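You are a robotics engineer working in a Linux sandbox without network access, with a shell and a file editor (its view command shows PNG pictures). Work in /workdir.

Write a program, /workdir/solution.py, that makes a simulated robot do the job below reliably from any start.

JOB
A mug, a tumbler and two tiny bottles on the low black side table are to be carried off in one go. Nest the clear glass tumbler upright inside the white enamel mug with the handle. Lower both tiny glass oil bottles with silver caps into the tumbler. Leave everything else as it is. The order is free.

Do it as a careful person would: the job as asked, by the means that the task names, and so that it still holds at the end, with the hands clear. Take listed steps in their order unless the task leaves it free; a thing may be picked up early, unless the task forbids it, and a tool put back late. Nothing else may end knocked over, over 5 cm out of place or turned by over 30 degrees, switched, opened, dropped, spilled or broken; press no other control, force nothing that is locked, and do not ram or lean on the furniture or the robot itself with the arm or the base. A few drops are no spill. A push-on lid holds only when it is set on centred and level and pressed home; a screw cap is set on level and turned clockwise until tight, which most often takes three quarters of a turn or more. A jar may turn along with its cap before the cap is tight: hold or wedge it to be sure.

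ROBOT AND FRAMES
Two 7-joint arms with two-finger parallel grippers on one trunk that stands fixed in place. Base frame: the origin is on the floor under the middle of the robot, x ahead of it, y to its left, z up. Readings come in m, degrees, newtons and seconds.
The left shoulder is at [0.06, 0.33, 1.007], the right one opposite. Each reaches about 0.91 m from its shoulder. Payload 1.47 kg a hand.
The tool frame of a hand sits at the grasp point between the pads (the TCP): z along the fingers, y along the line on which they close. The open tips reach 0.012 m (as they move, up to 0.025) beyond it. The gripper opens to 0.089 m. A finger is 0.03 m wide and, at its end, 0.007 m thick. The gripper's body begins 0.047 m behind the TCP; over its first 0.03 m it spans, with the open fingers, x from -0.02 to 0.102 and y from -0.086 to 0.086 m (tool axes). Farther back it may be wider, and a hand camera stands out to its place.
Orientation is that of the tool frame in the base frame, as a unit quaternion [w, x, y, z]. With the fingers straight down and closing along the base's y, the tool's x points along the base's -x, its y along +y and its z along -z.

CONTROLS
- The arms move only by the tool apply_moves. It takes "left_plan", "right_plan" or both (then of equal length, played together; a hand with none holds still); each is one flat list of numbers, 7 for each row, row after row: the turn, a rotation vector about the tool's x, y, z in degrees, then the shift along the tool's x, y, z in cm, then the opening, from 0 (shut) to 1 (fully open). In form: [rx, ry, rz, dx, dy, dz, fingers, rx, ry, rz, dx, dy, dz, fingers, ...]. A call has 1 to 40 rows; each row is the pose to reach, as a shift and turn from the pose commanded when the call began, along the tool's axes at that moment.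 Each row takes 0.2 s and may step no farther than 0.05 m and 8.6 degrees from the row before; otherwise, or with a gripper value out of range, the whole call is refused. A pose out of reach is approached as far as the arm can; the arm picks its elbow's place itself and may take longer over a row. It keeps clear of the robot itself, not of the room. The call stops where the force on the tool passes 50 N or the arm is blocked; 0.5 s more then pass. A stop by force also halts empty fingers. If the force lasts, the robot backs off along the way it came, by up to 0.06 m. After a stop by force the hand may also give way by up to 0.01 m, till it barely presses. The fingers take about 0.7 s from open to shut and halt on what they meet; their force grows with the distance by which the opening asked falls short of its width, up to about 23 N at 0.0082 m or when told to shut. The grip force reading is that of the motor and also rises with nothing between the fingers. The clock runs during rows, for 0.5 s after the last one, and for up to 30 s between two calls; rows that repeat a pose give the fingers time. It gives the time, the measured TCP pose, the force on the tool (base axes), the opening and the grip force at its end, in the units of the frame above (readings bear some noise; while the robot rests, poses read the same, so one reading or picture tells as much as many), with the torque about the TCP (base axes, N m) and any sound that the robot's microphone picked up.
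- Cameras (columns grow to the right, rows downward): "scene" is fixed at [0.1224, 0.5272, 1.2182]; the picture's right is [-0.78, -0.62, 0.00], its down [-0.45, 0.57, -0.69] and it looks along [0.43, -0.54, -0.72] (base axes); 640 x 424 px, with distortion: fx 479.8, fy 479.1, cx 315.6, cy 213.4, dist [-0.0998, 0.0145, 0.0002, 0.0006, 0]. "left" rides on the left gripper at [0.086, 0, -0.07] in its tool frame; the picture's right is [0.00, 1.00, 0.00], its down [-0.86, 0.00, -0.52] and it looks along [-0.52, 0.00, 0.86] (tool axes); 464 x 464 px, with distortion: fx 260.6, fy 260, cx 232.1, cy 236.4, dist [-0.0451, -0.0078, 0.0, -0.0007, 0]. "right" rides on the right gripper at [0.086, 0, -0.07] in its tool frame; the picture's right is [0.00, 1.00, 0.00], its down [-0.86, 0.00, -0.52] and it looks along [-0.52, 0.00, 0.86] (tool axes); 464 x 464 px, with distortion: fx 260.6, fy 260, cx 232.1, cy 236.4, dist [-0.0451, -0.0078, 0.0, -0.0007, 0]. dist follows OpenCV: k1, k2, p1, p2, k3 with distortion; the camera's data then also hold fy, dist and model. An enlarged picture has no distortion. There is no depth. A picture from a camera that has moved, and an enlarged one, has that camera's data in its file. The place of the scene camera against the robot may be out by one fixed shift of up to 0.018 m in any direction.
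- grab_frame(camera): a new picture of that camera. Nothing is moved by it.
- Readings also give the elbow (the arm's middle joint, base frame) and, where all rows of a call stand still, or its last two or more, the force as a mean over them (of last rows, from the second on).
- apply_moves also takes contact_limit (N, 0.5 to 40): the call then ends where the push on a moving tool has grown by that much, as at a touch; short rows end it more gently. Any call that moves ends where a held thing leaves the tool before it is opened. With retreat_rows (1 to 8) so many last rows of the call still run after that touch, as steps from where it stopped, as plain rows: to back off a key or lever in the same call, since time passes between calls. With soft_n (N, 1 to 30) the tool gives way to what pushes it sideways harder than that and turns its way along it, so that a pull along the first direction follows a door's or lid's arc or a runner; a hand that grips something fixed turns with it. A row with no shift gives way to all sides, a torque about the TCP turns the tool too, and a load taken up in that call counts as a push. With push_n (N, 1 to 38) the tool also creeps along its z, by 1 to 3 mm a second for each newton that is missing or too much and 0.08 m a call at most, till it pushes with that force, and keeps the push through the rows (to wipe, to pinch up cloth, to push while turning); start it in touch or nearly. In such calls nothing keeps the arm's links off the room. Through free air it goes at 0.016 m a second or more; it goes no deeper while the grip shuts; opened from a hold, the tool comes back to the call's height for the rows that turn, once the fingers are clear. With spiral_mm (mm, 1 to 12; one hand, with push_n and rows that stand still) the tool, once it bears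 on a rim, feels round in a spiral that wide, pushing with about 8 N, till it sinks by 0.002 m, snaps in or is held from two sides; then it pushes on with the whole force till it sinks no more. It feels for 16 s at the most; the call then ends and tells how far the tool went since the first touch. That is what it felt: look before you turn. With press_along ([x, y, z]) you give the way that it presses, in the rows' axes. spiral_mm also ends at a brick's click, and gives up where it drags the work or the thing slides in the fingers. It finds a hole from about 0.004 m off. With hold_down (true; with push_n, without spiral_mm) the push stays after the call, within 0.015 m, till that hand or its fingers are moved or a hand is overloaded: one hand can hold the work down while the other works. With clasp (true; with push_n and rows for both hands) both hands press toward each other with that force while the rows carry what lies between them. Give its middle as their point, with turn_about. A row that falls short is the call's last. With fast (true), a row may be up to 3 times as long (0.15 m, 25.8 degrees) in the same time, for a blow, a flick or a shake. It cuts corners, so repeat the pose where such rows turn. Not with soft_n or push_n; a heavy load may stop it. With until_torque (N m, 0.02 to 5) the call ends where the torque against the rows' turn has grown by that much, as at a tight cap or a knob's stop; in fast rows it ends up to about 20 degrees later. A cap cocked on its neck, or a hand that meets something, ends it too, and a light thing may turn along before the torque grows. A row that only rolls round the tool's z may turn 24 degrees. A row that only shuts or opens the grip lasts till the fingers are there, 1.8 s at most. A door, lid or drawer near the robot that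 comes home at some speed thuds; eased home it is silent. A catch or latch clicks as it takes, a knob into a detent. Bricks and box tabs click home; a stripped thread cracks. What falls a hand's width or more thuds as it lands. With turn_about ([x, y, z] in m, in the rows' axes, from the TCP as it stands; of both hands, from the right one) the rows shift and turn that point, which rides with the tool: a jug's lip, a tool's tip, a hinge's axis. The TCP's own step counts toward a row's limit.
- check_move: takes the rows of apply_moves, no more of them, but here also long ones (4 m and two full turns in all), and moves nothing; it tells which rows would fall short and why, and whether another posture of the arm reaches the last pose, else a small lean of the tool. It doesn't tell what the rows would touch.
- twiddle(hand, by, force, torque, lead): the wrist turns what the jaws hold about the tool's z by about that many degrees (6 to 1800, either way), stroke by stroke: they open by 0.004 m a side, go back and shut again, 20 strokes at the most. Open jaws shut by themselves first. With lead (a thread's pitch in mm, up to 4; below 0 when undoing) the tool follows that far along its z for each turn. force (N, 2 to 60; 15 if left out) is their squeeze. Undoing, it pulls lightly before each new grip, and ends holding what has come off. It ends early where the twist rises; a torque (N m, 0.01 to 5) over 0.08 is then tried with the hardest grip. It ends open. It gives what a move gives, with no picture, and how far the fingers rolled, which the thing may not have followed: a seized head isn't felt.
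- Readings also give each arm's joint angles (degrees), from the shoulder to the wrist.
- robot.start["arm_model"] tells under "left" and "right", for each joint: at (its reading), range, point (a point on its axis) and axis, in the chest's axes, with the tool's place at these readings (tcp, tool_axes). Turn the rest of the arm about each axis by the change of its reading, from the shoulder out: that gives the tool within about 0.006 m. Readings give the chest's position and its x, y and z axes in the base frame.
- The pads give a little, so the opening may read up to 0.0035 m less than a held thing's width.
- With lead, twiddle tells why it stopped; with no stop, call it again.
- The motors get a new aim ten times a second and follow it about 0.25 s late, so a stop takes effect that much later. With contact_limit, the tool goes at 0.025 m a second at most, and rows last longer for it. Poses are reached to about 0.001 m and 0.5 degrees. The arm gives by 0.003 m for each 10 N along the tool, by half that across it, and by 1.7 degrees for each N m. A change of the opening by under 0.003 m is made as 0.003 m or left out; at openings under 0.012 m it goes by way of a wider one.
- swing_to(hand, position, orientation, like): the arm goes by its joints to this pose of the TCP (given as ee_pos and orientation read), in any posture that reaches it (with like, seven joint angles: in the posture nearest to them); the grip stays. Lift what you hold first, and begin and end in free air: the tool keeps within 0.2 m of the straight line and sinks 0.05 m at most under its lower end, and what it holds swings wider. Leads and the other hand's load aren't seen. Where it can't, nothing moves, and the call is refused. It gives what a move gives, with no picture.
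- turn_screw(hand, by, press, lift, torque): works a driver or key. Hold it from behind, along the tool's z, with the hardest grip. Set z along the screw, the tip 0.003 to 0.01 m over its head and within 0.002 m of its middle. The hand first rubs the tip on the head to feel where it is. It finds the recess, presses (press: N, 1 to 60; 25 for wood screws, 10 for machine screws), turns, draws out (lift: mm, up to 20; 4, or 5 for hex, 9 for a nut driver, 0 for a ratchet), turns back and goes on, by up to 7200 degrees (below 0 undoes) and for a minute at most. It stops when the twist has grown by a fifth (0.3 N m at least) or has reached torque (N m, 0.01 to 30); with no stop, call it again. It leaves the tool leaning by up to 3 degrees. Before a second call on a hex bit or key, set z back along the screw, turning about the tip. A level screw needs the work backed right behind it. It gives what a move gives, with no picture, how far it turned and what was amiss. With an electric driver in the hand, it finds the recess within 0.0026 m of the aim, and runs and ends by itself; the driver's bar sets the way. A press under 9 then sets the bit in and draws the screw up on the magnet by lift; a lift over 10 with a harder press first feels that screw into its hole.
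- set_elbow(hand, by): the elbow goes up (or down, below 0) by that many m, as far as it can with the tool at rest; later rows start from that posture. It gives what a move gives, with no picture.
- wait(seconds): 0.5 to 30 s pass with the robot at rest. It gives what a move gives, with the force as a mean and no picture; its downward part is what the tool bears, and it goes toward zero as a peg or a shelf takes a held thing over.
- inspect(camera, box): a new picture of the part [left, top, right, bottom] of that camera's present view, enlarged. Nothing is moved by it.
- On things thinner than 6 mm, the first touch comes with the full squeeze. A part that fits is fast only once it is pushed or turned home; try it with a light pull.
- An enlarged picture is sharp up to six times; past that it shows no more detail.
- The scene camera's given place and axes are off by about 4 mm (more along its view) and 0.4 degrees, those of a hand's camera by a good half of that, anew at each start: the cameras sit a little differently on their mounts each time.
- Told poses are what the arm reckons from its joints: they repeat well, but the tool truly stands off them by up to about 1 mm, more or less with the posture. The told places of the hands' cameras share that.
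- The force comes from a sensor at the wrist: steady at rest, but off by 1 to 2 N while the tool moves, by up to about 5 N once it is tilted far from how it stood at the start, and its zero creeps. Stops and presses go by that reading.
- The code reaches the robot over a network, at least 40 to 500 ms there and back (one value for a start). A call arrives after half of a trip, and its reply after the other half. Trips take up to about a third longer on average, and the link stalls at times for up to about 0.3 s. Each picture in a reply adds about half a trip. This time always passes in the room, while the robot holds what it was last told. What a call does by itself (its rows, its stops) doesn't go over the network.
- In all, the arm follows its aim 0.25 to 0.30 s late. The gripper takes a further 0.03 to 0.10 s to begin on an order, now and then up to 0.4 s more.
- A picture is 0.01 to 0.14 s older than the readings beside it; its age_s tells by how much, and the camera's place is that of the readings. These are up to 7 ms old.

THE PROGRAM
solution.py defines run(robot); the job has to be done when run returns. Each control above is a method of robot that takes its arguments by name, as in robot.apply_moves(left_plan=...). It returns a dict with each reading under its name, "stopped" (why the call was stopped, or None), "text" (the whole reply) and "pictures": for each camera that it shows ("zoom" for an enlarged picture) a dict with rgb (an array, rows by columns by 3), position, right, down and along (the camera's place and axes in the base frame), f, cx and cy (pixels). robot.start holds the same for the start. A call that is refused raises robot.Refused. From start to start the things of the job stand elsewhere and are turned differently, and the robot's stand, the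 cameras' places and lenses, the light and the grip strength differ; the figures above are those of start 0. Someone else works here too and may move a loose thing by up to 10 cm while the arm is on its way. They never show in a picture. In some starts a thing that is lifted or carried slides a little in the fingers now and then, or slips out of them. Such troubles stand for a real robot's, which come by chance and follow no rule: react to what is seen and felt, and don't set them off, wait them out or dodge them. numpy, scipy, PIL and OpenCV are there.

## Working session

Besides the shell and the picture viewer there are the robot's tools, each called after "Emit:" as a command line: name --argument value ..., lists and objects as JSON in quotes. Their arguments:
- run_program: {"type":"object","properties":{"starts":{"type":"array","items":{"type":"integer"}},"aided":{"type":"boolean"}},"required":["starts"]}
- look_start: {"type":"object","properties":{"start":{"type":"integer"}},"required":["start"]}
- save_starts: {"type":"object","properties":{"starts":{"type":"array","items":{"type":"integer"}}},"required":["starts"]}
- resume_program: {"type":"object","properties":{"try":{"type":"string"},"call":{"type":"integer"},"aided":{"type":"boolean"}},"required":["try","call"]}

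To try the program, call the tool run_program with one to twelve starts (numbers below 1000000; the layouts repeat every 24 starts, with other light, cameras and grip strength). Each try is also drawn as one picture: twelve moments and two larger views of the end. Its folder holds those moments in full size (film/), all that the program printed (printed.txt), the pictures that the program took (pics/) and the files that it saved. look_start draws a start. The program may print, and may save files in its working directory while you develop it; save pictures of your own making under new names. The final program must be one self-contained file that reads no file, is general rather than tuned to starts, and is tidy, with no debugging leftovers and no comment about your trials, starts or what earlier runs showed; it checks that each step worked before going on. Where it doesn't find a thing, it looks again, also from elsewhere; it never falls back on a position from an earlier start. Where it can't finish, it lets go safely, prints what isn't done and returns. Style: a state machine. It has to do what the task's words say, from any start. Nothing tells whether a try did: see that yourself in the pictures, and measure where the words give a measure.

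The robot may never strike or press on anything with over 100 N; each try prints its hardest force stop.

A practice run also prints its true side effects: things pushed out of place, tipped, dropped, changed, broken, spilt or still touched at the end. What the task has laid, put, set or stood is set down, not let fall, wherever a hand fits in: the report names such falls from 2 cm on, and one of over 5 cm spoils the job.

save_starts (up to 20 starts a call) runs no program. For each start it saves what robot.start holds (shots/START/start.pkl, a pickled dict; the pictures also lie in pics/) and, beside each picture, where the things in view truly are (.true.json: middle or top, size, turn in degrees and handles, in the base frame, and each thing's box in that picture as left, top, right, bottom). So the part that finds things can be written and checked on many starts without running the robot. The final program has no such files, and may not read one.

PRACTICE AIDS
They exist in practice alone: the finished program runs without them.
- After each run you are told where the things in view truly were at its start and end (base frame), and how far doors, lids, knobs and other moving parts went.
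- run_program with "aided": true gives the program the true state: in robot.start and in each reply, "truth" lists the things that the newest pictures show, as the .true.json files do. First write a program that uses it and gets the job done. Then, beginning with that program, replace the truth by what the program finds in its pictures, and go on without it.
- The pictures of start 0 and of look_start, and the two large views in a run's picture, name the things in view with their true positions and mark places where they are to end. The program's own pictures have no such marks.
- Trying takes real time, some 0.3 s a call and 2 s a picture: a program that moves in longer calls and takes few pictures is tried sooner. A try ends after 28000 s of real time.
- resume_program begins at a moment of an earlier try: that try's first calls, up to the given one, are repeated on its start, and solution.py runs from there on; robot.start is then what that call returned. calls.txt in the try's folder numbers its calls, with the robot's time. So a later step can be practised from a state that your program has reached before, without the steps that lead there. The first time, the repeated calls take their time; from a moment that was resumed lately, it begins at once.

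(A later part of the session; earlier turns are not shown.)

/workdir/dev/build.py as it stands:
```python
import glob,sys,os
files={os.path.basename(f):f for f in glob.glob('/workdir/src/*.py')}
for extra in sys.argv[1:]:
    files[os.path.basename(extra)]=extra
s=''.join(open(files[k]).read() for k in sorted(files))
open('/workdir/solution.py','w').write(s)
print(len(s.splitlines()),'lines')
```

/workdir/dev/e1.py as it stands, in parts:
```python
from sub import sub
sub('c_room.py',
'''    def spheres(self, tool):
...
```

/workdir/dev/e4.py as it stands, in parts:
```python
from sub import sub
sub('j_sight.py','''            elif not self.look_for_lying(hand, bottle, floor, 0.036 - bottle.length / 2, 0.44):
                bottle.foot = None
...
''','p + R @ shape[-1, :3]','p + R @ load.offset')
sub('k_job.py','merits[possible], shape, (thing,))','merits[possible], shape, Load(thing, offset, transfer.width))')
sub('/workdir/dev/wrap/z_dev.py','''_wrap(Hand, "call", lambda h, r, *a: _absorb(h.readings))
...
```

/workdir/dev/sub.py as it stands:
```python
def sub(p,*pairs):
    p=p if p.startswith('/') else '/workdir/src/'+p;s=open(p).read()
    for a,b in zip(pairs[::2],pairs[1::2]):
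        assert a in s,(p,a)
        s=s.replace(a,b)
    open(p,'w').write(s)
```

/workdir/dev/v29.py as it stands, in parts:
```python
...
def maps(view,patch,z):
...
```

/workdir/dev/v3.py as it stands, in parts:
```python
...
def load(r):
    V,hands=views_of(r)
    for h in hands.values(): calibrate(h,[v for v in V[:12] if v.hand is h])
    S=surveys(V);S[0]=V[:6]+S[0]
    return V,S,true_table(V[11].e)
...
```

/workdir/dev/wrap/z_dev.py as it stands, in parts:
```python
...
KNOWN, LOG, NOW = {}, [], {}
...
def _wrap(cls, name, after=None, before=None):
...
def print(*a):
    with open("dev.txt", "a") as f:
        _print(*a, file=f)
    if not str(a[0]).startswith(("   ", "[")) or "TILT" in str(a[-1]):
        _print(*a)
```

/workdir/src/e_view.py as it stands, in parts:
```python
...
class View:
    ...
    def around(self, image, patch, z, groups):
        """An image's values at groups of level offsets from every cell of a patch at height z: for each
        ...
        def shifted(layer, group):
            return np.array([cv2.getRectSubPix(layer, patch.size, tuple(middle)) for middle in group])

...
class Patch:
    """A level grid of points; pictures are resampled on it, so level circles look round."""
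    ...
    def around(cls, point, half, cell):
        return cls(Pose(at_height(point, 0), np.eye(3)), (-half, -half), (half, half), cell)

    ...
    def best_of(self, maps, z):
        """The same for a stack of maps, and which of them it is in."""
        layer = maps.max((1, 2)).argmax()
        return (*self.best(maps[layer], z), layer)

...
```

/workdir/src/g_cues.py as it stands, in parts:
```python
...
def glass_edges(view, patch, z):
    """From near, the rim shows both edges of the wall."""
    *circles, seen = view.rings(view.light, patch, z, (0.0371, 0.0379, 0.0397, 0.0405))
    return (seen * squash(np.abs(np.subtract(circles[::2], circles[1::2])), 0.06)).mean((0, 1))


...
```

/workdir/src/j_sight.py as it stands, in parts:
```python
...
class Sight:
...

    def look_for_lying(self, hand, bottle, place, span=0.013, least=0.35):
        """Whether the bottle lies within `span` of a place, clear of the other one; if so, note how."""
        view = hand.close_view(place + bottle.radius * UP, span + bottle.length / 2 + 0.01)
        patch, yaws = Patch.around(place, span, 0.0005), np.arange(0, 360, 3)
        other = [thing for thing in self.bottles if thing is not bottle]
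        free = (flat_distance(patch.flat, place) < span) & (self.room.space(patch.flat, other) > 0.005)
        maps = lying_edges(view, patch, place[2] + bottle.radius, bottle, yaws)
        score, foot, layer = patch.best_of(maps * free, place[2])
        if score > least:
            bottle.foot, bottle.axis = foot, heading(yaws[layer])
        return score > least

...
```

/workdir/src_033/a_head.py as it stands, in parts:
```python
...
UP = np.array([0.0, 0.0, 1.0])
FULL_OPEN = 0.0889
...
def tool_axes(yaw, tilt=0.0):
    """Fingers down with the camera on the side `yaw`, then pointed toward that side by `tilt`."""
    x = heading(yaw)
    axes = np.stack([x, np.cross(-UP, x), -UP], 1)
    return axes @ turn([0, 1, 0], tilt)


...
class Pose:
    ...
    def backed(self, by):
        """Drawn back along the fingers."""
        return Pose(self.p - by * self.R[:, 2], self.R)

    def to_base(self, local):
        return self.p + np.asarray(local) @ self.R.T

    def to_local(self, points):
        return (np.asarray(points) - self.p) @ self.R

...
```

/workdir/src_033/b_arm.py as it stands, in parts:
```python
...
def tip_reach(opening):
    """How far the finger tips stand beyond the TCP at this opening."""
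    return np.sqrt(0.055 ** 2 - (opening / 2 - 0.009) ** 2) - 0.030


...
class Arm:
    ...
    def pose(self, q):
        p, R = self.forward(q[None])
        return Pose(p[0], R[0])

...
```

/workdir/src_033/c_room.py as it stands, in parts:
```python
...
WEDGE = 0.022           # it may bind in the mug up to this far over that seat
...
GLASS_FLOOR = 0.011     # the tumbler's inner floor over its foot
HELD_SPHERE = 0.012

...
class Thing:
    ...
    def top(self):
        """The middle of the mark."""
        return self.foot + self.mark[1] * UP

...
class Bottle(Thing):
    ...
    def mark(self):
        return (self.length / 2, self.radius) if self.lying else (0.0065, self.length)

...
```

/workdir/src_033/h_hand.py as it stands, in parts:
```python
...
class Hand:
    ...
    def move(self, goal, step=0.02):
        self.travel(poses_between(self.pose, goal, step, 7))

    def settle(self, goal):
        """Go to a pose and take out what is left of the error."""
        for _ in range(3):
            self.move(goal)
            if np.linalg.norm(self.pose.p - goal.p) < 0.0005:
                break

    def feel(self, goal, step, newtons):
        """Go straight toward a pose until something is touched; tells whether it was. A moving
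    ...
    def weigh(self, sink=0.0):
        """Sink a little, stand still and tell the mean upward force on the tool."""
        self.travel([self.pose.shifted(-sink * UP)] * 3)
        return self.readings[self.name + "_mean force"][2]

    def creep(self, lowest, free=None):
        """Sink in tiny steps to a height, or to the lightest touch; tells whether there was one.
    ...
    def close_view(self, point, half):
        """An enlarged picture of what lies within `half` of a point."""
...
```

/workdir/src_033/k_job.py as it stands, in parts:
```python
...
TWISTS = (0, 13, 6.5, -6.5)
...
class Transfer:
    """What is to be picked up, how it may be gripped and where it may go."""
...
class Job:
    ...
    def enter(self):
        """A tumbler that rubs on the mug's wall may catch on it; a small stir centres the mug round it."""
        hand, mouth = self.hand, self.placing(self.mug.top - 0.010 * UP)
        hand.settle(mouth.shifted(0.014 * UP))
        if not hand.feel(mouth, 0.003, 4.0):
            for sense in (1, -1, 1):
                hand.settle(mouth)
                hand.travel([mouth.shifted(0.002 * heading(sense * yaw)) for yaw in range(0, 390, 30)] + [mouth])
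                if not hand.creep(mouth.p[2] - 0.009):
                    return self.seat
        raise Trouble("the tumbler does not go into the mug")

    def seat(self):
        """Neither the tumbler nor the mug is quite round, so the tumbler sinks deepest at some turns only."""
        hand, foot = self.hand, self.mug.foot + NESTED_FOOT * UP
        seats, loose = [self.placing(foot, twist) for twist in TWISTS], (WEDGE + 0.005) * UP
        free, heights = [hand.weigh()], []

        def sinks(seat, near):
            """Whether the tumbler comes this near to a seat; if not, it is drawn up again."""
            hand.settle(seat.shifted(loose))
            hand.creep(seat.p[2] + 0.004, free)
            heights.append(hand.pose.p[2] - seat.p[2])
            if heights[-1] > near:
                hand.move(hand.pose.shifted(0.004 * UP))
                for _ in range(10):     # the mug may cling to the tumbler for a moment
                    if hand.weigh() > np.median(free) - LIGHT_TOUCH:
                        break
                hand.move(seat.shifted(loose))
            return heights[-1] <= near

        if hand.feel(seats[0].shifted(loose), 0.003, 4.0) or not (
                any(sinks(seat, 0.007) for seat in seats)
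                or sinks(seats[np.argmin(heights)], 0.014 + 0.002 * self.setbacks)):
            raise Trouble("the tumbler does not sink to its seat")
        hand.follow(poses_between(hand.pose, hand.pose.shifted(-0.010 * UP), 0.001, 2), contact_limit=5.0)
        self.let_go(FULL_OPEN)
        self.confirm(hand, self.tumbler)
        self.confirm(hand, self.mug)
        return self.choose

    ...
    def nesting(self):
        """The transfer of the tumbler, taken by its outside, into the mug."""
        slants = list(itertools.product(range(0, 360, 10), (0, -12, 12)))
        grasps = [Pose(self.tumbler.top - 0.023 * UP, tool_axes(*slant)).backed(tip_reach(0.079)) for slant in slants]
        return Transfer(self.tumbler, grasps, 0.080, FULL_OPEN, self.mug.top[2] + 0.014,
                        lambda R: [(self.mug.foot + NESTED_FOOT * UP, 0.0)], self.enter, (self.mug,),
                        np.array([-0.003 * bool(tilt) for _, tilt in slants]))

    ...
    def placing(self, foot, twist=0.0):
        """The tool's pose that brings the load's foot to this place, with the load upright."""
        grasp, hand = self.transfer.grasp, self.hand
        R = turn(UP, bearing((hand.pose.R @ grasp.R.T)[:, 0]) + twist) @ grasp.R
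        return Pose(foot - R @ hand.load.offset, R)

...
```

View /tmp/m289.png

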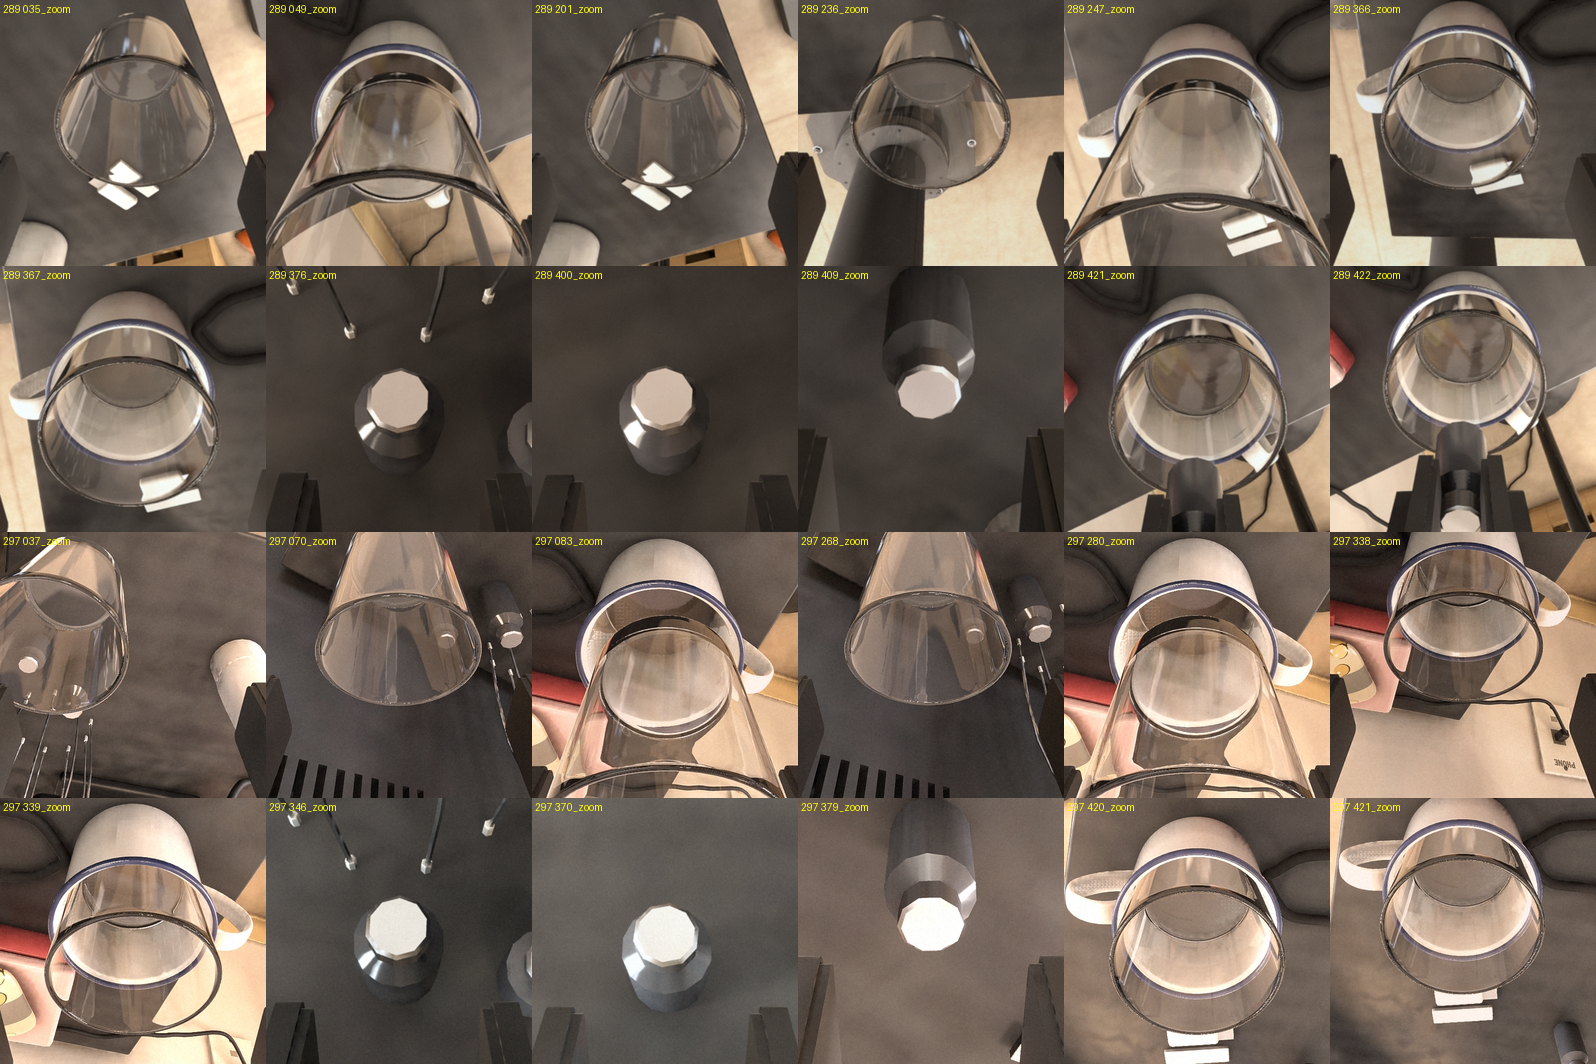

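```bash
cd /workdir/dev; cat wrap/zz_stop.py; python3 build.py wrap/z_dev.py wrap/zz_stop.py
```

```text
_seat = Job.seat


def _stop(job):
    r = _seat(job)
    return lambda: None


_stop.__name__ = "seat"
Job.seat = _stop
1748 lines
```

Emit:
run_program --starts '[289,297]' --aided true

```text
start 289: the program ran to its end; ended at 356 s after 248 calls; force stops 0; side effects: none; picture: runs/035_start289/film.png
truly, at the start (base frame, m): tumbler middle [0.397, 0.197, 0.496], turned 56.0 degrees; enamel mug middle [0.421, 0.47, 0.49], turned 135.0 degrees; small oil bottle middle [0.647, 0.06, 0.461], turned -135.0 degrees; small oil bottle middle [0.629, 0.099, 0.47], turned -135.0 degrees; mixer channel one mute key middle [0.705, -0.035, 0.793], slid to -0.0 (shut 0.0, open 0.002); mixer channel one pan knob middle [0.723, -0.016, 0.81], turned to -0.0 degrees (shut -135.0, open 135.0); mixer channel one bass knob middle [0.747, 0.007, 0.82], turned to -0.0 degrees (shut -135.0, open 135.0); mixer channel two mute key middle [0.724, -0.054, 0.793], slid to -0.0 (shut 0.0, open 0.002); mixer channel two pan knob middle [0.743, -0.036, 0.81], turned to -0.0 degrees (shut -135.0, open 135.0); mixer channel one mid knob middle [0.77, 0.03, 0.83], turned to -0.0 degrees (shut -135.0, open 135.0); mixer channel two bass knob middle [0.766, -0.012, 0.82], turned to -0.0 degrees (shut -135.0, open 135.0); mixer channel three mute key middle [0.744, -0.074, 0.793], slid to -0.0 (shut 0.0, open 0.002); mixer channel three pan knob middle [0.762, -0.055, 0.81], turned to -0.0 degrees (shut -135.0, open 135.0); mixer channel three fader middle [0.684, -0.133, 0.773], slid to -0.0 (shut 0.0, open 0.06); mixer channel two mid knob middle [0.789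, 0.011, 0.83], turned to -0.0 degrees (shut -135.0, open 135.0); mixer channel one treble knob middle [0.793, 0.054, 0.841], turned to -0.0 degrees (shut -135.0, open 135.0)
truly, at the end (base frame, m): tumbler middle [0.43, 0.458, 0.518], turned 59.0 degrees; enamel mug middle [0.419, 0.469, 0.49], turned 136.0 degrees; small oil bottle middle [0.647, 0.06, 0.461], turned -135.0 degrees; small oil bottle middle [0.629, 0.099, 0.47], turned -135.0 degrees; bag of cashews middle [0.599, 0.49, 0.503]; memory stick middle [0.369, 0.34, 0.454], turned -25.0 degrees; handset cord middle [0.547, 0.373, 0.462]; drive case lid middle [0.604, 0.491, 0.485], turned to -0.0 degrees (shut 0.0, open 110.0); cable marker middle [0.354, 0.319, 0.452], turned -115.0 degrees; drive case middle [0.604, 0.492, 0.464], turned -42.0 degrees; phone handset middle [0.658, 0.355, 0.586], turned -47.0 degrees; phone line middle [0.568, 0.625, 0.446]; side table middle [0.562, 0.322, 0.225], turned -135.0 degrees; floor lamp middle [0.24, 0.651, 0.904], turned -45.0 degrees; hand cream tube middle [0.507, 0.158, 0.553], turned -75.0 degrees; desk phone middle [0.721, 0.314, 0.556], turned -47.0 degrees
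truly, parts that move: mixer channel one mute key slides from 0 (shut) to 2 (open) mm: -0 at the start, -0 to -0 on the way, -0 at the end; mixer channel one pan knob turns from -135 (shut) to 135 (open) degrees: -0 at the start, -0 to -0 on the way, -0 at the end; mixer channel one bass knob turns from -135 (shut) to 135 (open) degrees: -0 at the start, -0 to -0 on the way, -0 at the end; mixer channel two mute key slides from 0 (shut) to 2 (open) mm: -0 at the start, -0 to -0 on the way, -0 at the end; mixer channel two pan knob turns from -135 (shut) to 135 (open) degrees: -0 at the start, -0 to -0 on the way, -0 at the end; mixer channel one mid knob turns from -135 (shut) to 135 (open) degrees: -0 at the start, -0 to -0 on the way, -0 at the end; mixer channel two bass knob turns from -135 (shut) to 135 (open) degrees: -0 at the start, -0 to -0 on the way, -0 at the end; mixer channel three mute key slides from 0 (shut) to 2 (open) mm: -0 at the start, -0 to -0 on the way, -0 at the end
seat: the tumbler does not sink to its seat

start 297: the program ran to its end; ended at 229 s after 173 calls; force stops 0; side effects: none; picture: runs/035_start297/film.png
truly, at the start (base frame, m): tumbler middle [0.622, -0.015, 0.496], turned 139.0 degrees; enamel mug middle [0.491, 0.4, 0.49], turned 135.0 degrees; small oil bottle middle [0.718, -0.01, 0.461], turned -135.0 degrees; small oil bottle middle [0.7, 0.028, 0.47], turned -135.0 degrees; mixer channel three fader middle [0.755, -0.204, 0.773], slid to -0.0 (shut 0.0, open 0.06); mixer channel one fader middle [0.747, -0.134, 0.786], slid to 0.045 (shut 0.0, open 0.06); mixer channel two fader middle [0.766, -0.154, 0.786], slid to 0.045 (shut 0.0, open 0.06); mixer channel four fader middle [0.775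, -0.223, 0.773], slid to -0.0 (shut 0.0, open 0.06); mixer channel five fader middle [0.794, -0.242, 0.773], slid to -0.0 (shut 0.0, open 0.06); mixer channel six fader middle [0.814, -0.262, 0.773], slid to -0.0 (shut 0.0, open 0.06); mixer channel one pan knob middle [0.794, -0.087, 0.81], turned to -0.0 degrees (shut -135.0, open 135.0); mixer channel two pan knob middle [0.813, -0.106, 0.81], turned to -0.0 degrees (shut -135.0, open 135.0); mixer channel seven fader middle [0.833, -0.281, 0.773], slid to -0.0 (shut 0.0, open 0.06); mixer channel three pan knob middle [0.833, -0.126, 0.81], turned to -0.0 degrees (shut -135.0, open 135.0); mixer channel one bass knob middle [0.817, -0.064, 0.82], turned to -0.0 degrees (shut -135.0, open 135.0); mixer channel four pan knob middle [0.852, -0.145, 0.81], turned to -0.0 degrees (shut -135.0, open 135.0)
truly, at the end (base frame, m): tumbler middle [0.501, 0.39, 0.518], turned -168.0 degrees; enamel mug middle [0.489, 0.399, 0.49], turned 141.0 degrees; small oil bottle middle [0.718, -0.01, 0.461], turned -135.0 degrees; small oil bottle middle [0.7, 0.028, 0.47], turned -135.0 degrees; bag of cashews middle [0.67, 0.42, 0.503]; memory stick middle [0.44, 0.269, 0.454], turned -25.0 degrees; handset cord middle [0.617, 0.302, 0.462]; drive case lid middle [0.675, 0.42, 0.485], turned to -0.0 degrees (shut 0.0, open 110.0); cable marker middle [0.424, 0.248, 0.452], turned -115.0 degrees; drive case middle [0.675, 0.421, 0.464], turned -42.0 degrees; phone handset middle [0.729, 0.284, 0.586], turned -47.0 degrees; phone line middle [0.639, 0.554, 0.446]; floor lamp middle [0.311, 0.58, 0.904], turned -45.0 degrees; side table middle [0.633, 0.251, 0.225], turned -135.0 degrees; hand cream tube middle [0.578, 0.088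, 0.553], turned -75.0 degrees; desk phone four key middle [0.767, 0.221, 0.537], slid to -0.0 (shut 0.0, open 0.002)
truly, parts that move: mixer channel three fader slides from 0 (shut) to 60 (open) mm: -0 at the start, -0 to -0 on the way, -0 at the end; mixer channel one fader slides from 0 (shut) to 60 (open) mm: 45 at the start, 45 to 45 on the way, 45 at the end; mixer channel two fader slides from 0 (shut) to 60 (open) mm: 45 at the start, 45 to 45 on the way, 45 at the end; mixer channel four fader slides from 0 (shut) to 60 (open) mm: -0 at the start, -0 to -0 on the way, -0 at the end; mixer channel five fader slides from 0 (shut) to 60 (open) mm: -0 at the start, -0 to -0 on the way, -0 at the end; mixer channel six fader slides from 0 (shut) to 60 (open) mm: -0 at the start, -0 to -0 on the way, -0 at the end; mixer channel one pan knob turns from -135 (shut) to 135 (open) degrees: -0 at the start, -0 to -0 on the way, -0 at the end; mixer channel two pan knob turns from -135 (shut) to 135 (open) degrees: -0 at the start, -0 to -0 on the way, -0 at the end
```

```bash
cd /workdir; for s in 289 297; do echo == $s; cat runs/034_start$s/dev.txt | sed 's/np.float64//; s/array//' | cut -c1-200; done
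```

```text
== 289
== 297cat: runs/034_start289/dev.txt: No such file or directory
cat: runs/034_start297/dev.txt: No such file or directory
```

```bash
cd /workdir; for s in 289 297; do echo == $s; cat runs/035_start$s/dev.txt | sed 's/np.float64//; s/array//' | cut -c1-200; done; grep -h "creep" runs/031*/dev.txt | awk '{print}' | wc -l
```

```text
== 289
   table [0.193 0.337 0.   ] -45.0
   survey mug [0 2 0] tumbler [3 1 0] tall bottle [0 1 0] short bottle [0 2 0] tube [ -2   4 -26] massager [-1 -2  0]
[41] plan tumbler enter left 0.012 75 0 [  9  28   0 151  -4   2  44]
   confirm True tumbler [2 1 0] 0.38
   confirm True mug [0 1 0] 0.51
   creep False tool yaw 30 foot 0.5099 ((0.504), ([-1.7,  1.9]), 0, 56.0, 137.0) 605.0:-2.5 .. 599.0:-2.5 598.2:-2.6 597.4:-2.7 596.5:-2.7 596.5:-2.7 595.7:-2.7 594.9:-2.7
   creep True tool yaw 30 foot 0.4885 ((0.478), ([-0.5,  1.1]), 1, 56.0, 136.0) 595.0:-2.7 .. 576.2:-2.8 575.5:-2.8 574.8:-2.8 574.0:-2.9 574.0:-3.0 573.5:-2.0 573.5:-2.1
   creep True tool yaw 43 foot 0.4969 ((0.487), ([-0.9,  0.7]), 1, 69.0, 138.0) 576.6:-3.0 .. 576.6:-3.0 582.3:-3.0 581.9:-1.9 581.9:-1.9
   creep True tool yaw 37 foot 0.4813 ((0.472), ([-0.3,  0.3]), 0, 62.0, 140.0) 585.3:-2.9 .. 568.8:-2.9 568.8:-2.8 568.0:-2.8 567.2:-2.8 566.5:-2.7 566.3:-1.1 566.3:-1.0
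   creep True tool yaw 23 foot 0.4975 ((0.488), ([-0.3,  1.3]), 1, 49.0, 135.0) 569.5:-3.1 .. 569.5:-3.1 582.5:-1.9 582.5:-1.8
   creep True tool yaw 37 foot 0.4913 ((0.482), ([-0.3,  0.3]), 0, 63.0, 135.0) 586.4:-2.8 .. 579.0:-3.0 578.1:-3.0 578.2:-3.0 577.4:-2.9 576.6:-2.8 576.3:-1.2 576.3:-1.2
seat: the tumbler does not sink to its seat
   let go tumbler [0.2428 0.0489 0.4597] true [0.2428 0.0471 0.45  ]
   survey mug [-1  1  0] tumbler [2 1 0] tall bottle [0 1 0] short bottle [1 1 0] tube [ -2   4 -26] massager [-1 -2  0]
[255] plan tumbler enter left 0.012 -25 0 [ 11  31   1 141  -3   8 -55]
   confirm True tumbler [1 0 0] 0.37
   confirm True mug [0 1 0] 0.54
   creep False tool yaw -70 foot 0.5104 ((0.508), ([-0.7,  0.9]), 0, 59.0, 137.0) 579.4:-3.0 .. 600.1:-2.7 599.3:-2.6 598.6:-2.6 597.7:-2.6 596.8:-2.6 596.8:-2.6 596.2:-2.7
   creep False tool yaw -70 foot 0.4753 ((0.473), ([-0.5,  1.1]), 0, 59.0, 136.0) 596.2:-2.7 .. 565.1:-2.5 564.3:-2.5 563.6:-2.6 562.6:-2.6 562.6:-2.7 561.7:-2.6 561.1:-2.5
   let go tumbler [0.0829 0.257  0.4741] true [0.0832 0.2564 0.472 ]
   confirm True tumbler [ 0  1 -1] 0.43
   confirm True mug [0 0 0] 0.65
== 297
   table [0.263 0.26  0.   ] -45.0
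   survey mug [0 0 0] tumbler [ 3 -1  0] tall bottle [ 0 -1  0] short bottle [-2 -1  0] tube [  0  -1 -26] massager [-3 -2  0]
[44] plan tumbler enter left 0.0077 115 0 [ 35  54   0  91   0  35 105]
   confirm True tumbler [ 0 -2  0] 0.46
   confirm True mug [-1 -1  0] 0.48
   creep False tool yaw 115 foot 0.5093 ((0.498), ([-1.7,  1.9]), 0, -168.0, 137.0) 603.9:-2.8 .. 598.5:-2.5 598.6:-2.6 597.7:-2.6 596.8:-2.8 596.0:-2.8 595.2:-2.6 594.3:-2.5
   creep True tool yaw 115 foot 0.4827 ((0.472), ([-1.4,  1.1]), 0, -168.0, 141.0) 594.4:-2.5 .. 570.5:-2.8 570.5:-2.8 569.6:-2.6 568.9:-2.5 568.0:-2.4 567.7:-0.9 567.7:-0.8
   creep True tool yaw 128 foot 0.4968 ((0.486), ([-0.4,  0.7]), 0, -155.0, 147.0) 571.4:-3.2 .. 571.4:-3.2 571.3:-2.6 582.7:-3.0 582.1:-3.1 581.8:-1.6 581.8:-1.5
   creep True tool yaw 121 foot 0.4834 ((0.473), ([-0.6,  0.5]), 0, -161.0, 148.0) 584.6:-2.4 .. 571.7:-2.3 570.9:-2.2 569.9:-2.4 569.9:-2.4 569.1:-2.5 568.4:-1.7 568.4:-1.7
   creep True tool yaw 108 foot 0.498 ((0.487), ([-0.6, -0.1]), 0, -175.0, 142.0) 571.8:-2.6 .. 571.8:-2.6 583.0:-0.3 583.0:-0.1
   creep True tool yaw 115 foot 0.4827 ((0.472), ([-0.4,  1.1]), 0, -168.0, 141.0) 585.4:-4.4 .. 570.7:-2.8 569.8:-2.8 568.8:-2.6 568.8:-2.6 568.2:-2.5 567.7:-1.6 567.7:-1.5
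   let go tumbler [0.0812 0.2567 0.4826] true [0.0794 0.2583 0.472 ]
   confirm True tumbler [ 0 -2 -1] 0.37
   confirm True mug [0 0 0] 0.65
22
```

```bash
cd /workdir/dev; cat > e.py <<'E'
from sub import sub
sub('j_sight.py',
'''    def look_for_lying(self, hand''',
'''    def follow_slide(self, hand):
        """The held tumbler may slide down in the fingers; its rim shows by how much."""
        foot = hand.pose.to_base(hand.load.offset)
        rim, slides = foot + self.tumbler.mark[1] * UP, np.arange(-0.004, GRIP_DEPTH, 0.0005)
        view, patch = hand.close_view(rim, 0.05), Patch.around(foot, 0.004, 0.0004)
        score, _, layer = patch.best_of(np.array([glass_edges(view, patch, z) for z in rim[2] - slides]), 0)
        if score > 0.3 and slides[layer] > 0.002:
            hand.load.offset = hand.pose.to_local(foot - slides[layer] * UP)

    def look_for_lying(self, hand''')
sub('c_room.py',
'''HELD_SPHERE = 0.012''',
'''GRIP_DEPTH = 0.023      # how far below its rim the finger tips take it
HELD_SPHERE = 0.012''')
sub('k_job.py',
'''        hand, mouth = self.hand, self.placing(self.mug.top - 0.010 * UP)
''',
'''        self.sight.follow_slide(self.hand)
        hand, mouth = self.hand, self.placing(self.mug.top - 0.010 * UP)
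''',
'''        seats, loose = [self.placing(foot, twist) for twist in TWISTS], (WEDGE + 0.005) * UP
        free, heights = [hand.weigh()], []

        def sinks(seat, near):
            """Whether the tumbler comes this near to a seat; if not, it is drawn up again."""
            hand.settle(seat.shifted(loose))
            hand.creep(seat.p[2] + 0.004, free)
            heights.append(hand.pose.p[2] - seat.p[2])
''',
'''        turns = [self.placing(foot, twist).R for twist in TWISTS]
        free, heights = [hand.weigh()], []

        def over_seat(R, rise=WEDGE + 0.005):
            return Pose(foot + rise * UP - R @ hand.load.offset, R)

        def sinks(R, near):
            """Whether the tumbler, turned so, comes this near to its seat; if not, it is drawn up again."""
            hand.settle(over_seat(R))
            hand.creep(over_seat(R, 0.004).p[2], free)
            self.sight.follow_slide(hand)
            heights.append(hand.pose.to_base(hand.load.offset)[2] - foot[2])
''',
'''                hand.move(seat.shifted(loose))
''',
'''                hand.move(over_seat(R))
''',
'''        if hand.feel(seats[0].shifted(loose), 0.003, 4.0) or not (
                any(sinks(seat, 0.007) for seat in seats)
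                or sinks(seats[np.argmin(heights)], 0.014 + 0.002 * self.setbacks)):
''',
'''        self.sight.follow_slide(hand)
        if hand.feel(over_seat(turns[0]), 0.003, 4.0) or not (
                any(sinks(R, 0.007) for R in turns)
                or sinks(turns[np.argmin(heights)], 0.014 + 0.002 * self.setbacks)):
''',
'''        grasps = [Pose(self.tumbler.top - 0.023 * UP, tool_axes(*slant)).backed(tip_reach(0.079)) for slant in slants]
        return Transfer(self.tumbler, grasps, 0.080, FULL_OPEN, self.mug.top[2] + 0.014,
''',
'''        tips = self.tumbler.top - GRIP_DEPTH * UP
        grasps = [Pose(tips, tool_axes(*slant)).backed(tip_reach(0.079)) for slant in slants]
        return Transfer(self.tumbler, grasps, 0.080, FULL_OPEN, self.mug.top[2] + GRIP_DEPTH,
''')
E
PYTHONPATH=. python3 e.py; cat >> wrap/z_dev.py <<'E'


_best_of = Patch.best_of


def _keep(patch, maps, z):
    r = _best_of(patch, maps, z)
    NOW.update(layer=r[2], layers=maps.max((1, 2)), place=r[1], middle=patch.frame.p)
    return r


Patch.best_of = _keep


def _slid(s, r, h):
    t = KNOWN["tumbler"]
    print("   slide", round(NOW["score"], 2), "measured", -4 + 0.5 * NOW["layer"], "true", round(1000 * (NOW["before"][2] - t[0][2]), 1), "xy", (1000 * (NOW["place"] - t[0])[:2]).round(1), (1000 * (NOW["place"] - NOW["middle"])[:2]).round(1), "tilt", t[1], "median", np.median(NOW["layers"]).round(2))


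_wrap(Sight, "follow_slide", _slid, lambda s, h: NOW.update(thing="held", before=h.pose.to_base(h.load.offset), expected=h.pose.to_base(h.load.offset)))
E
cat mc3.py | head -50; python3 build.py wrap/z_dev.py wrap/zz_stop.py
```

```text
from mc import *
import mc,io,contextlib
from multiprocessing import Pool
def first(j):
    out=[]
    for tr in j.transfers():
        j.plan(tr);out.append(tr)
        if tr.margin>LEAST_GAP: break
    return max(out,key=lambda t:t.margin)
def d(t): return f"{t.thing.name[0]}{t.finish.__name__[0]}{1000*t.margin:.1f}"
def one(a):
    n,which,k=a;mc.rng=r=np.random.default_rng(100*k+n+7)
    j=setup(n);j.tumbler.foot=j.mug.foot+0.021*UP
    b=j.tall if which=='t' else j.short
    if which=='s': j.tall.foot=j.tumbler.foot+[0.017,0,0.011]
    f0=b.foot
    while k:
        f=f0+r.uniform(0.03,0.1)*heading(r.uniform(0,360))
        if j.room.space(f,[t for t in j.things if t is not b])>0.022 and j.room.from_edge(f)>0.02: b.foot=f;break
    t=first(j);s=d(t)
    if t.thing is not b and t.hand:
        j.short.foot=j.tumbler.foot+[0.017,0,0.011];t=first(j);s+=' '+d(t)
    return f"{n}{which}{k} {j.room.table.to_local(b.foot)[:2].round(3)} {s}",t.hand is not None
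if __name__=='__main__':
    with Pool(4) as p: R=p.map(one,[(n,w,k) for w in'ts' for n in(0,1,3,5,6,9,10,18) for k in range(5)],1)
    for s,ok in R: print(s,end=' | ' if ok else '  <<<\n')
    print(np.mean([ok for _,ok in R]))
1785 lines
```

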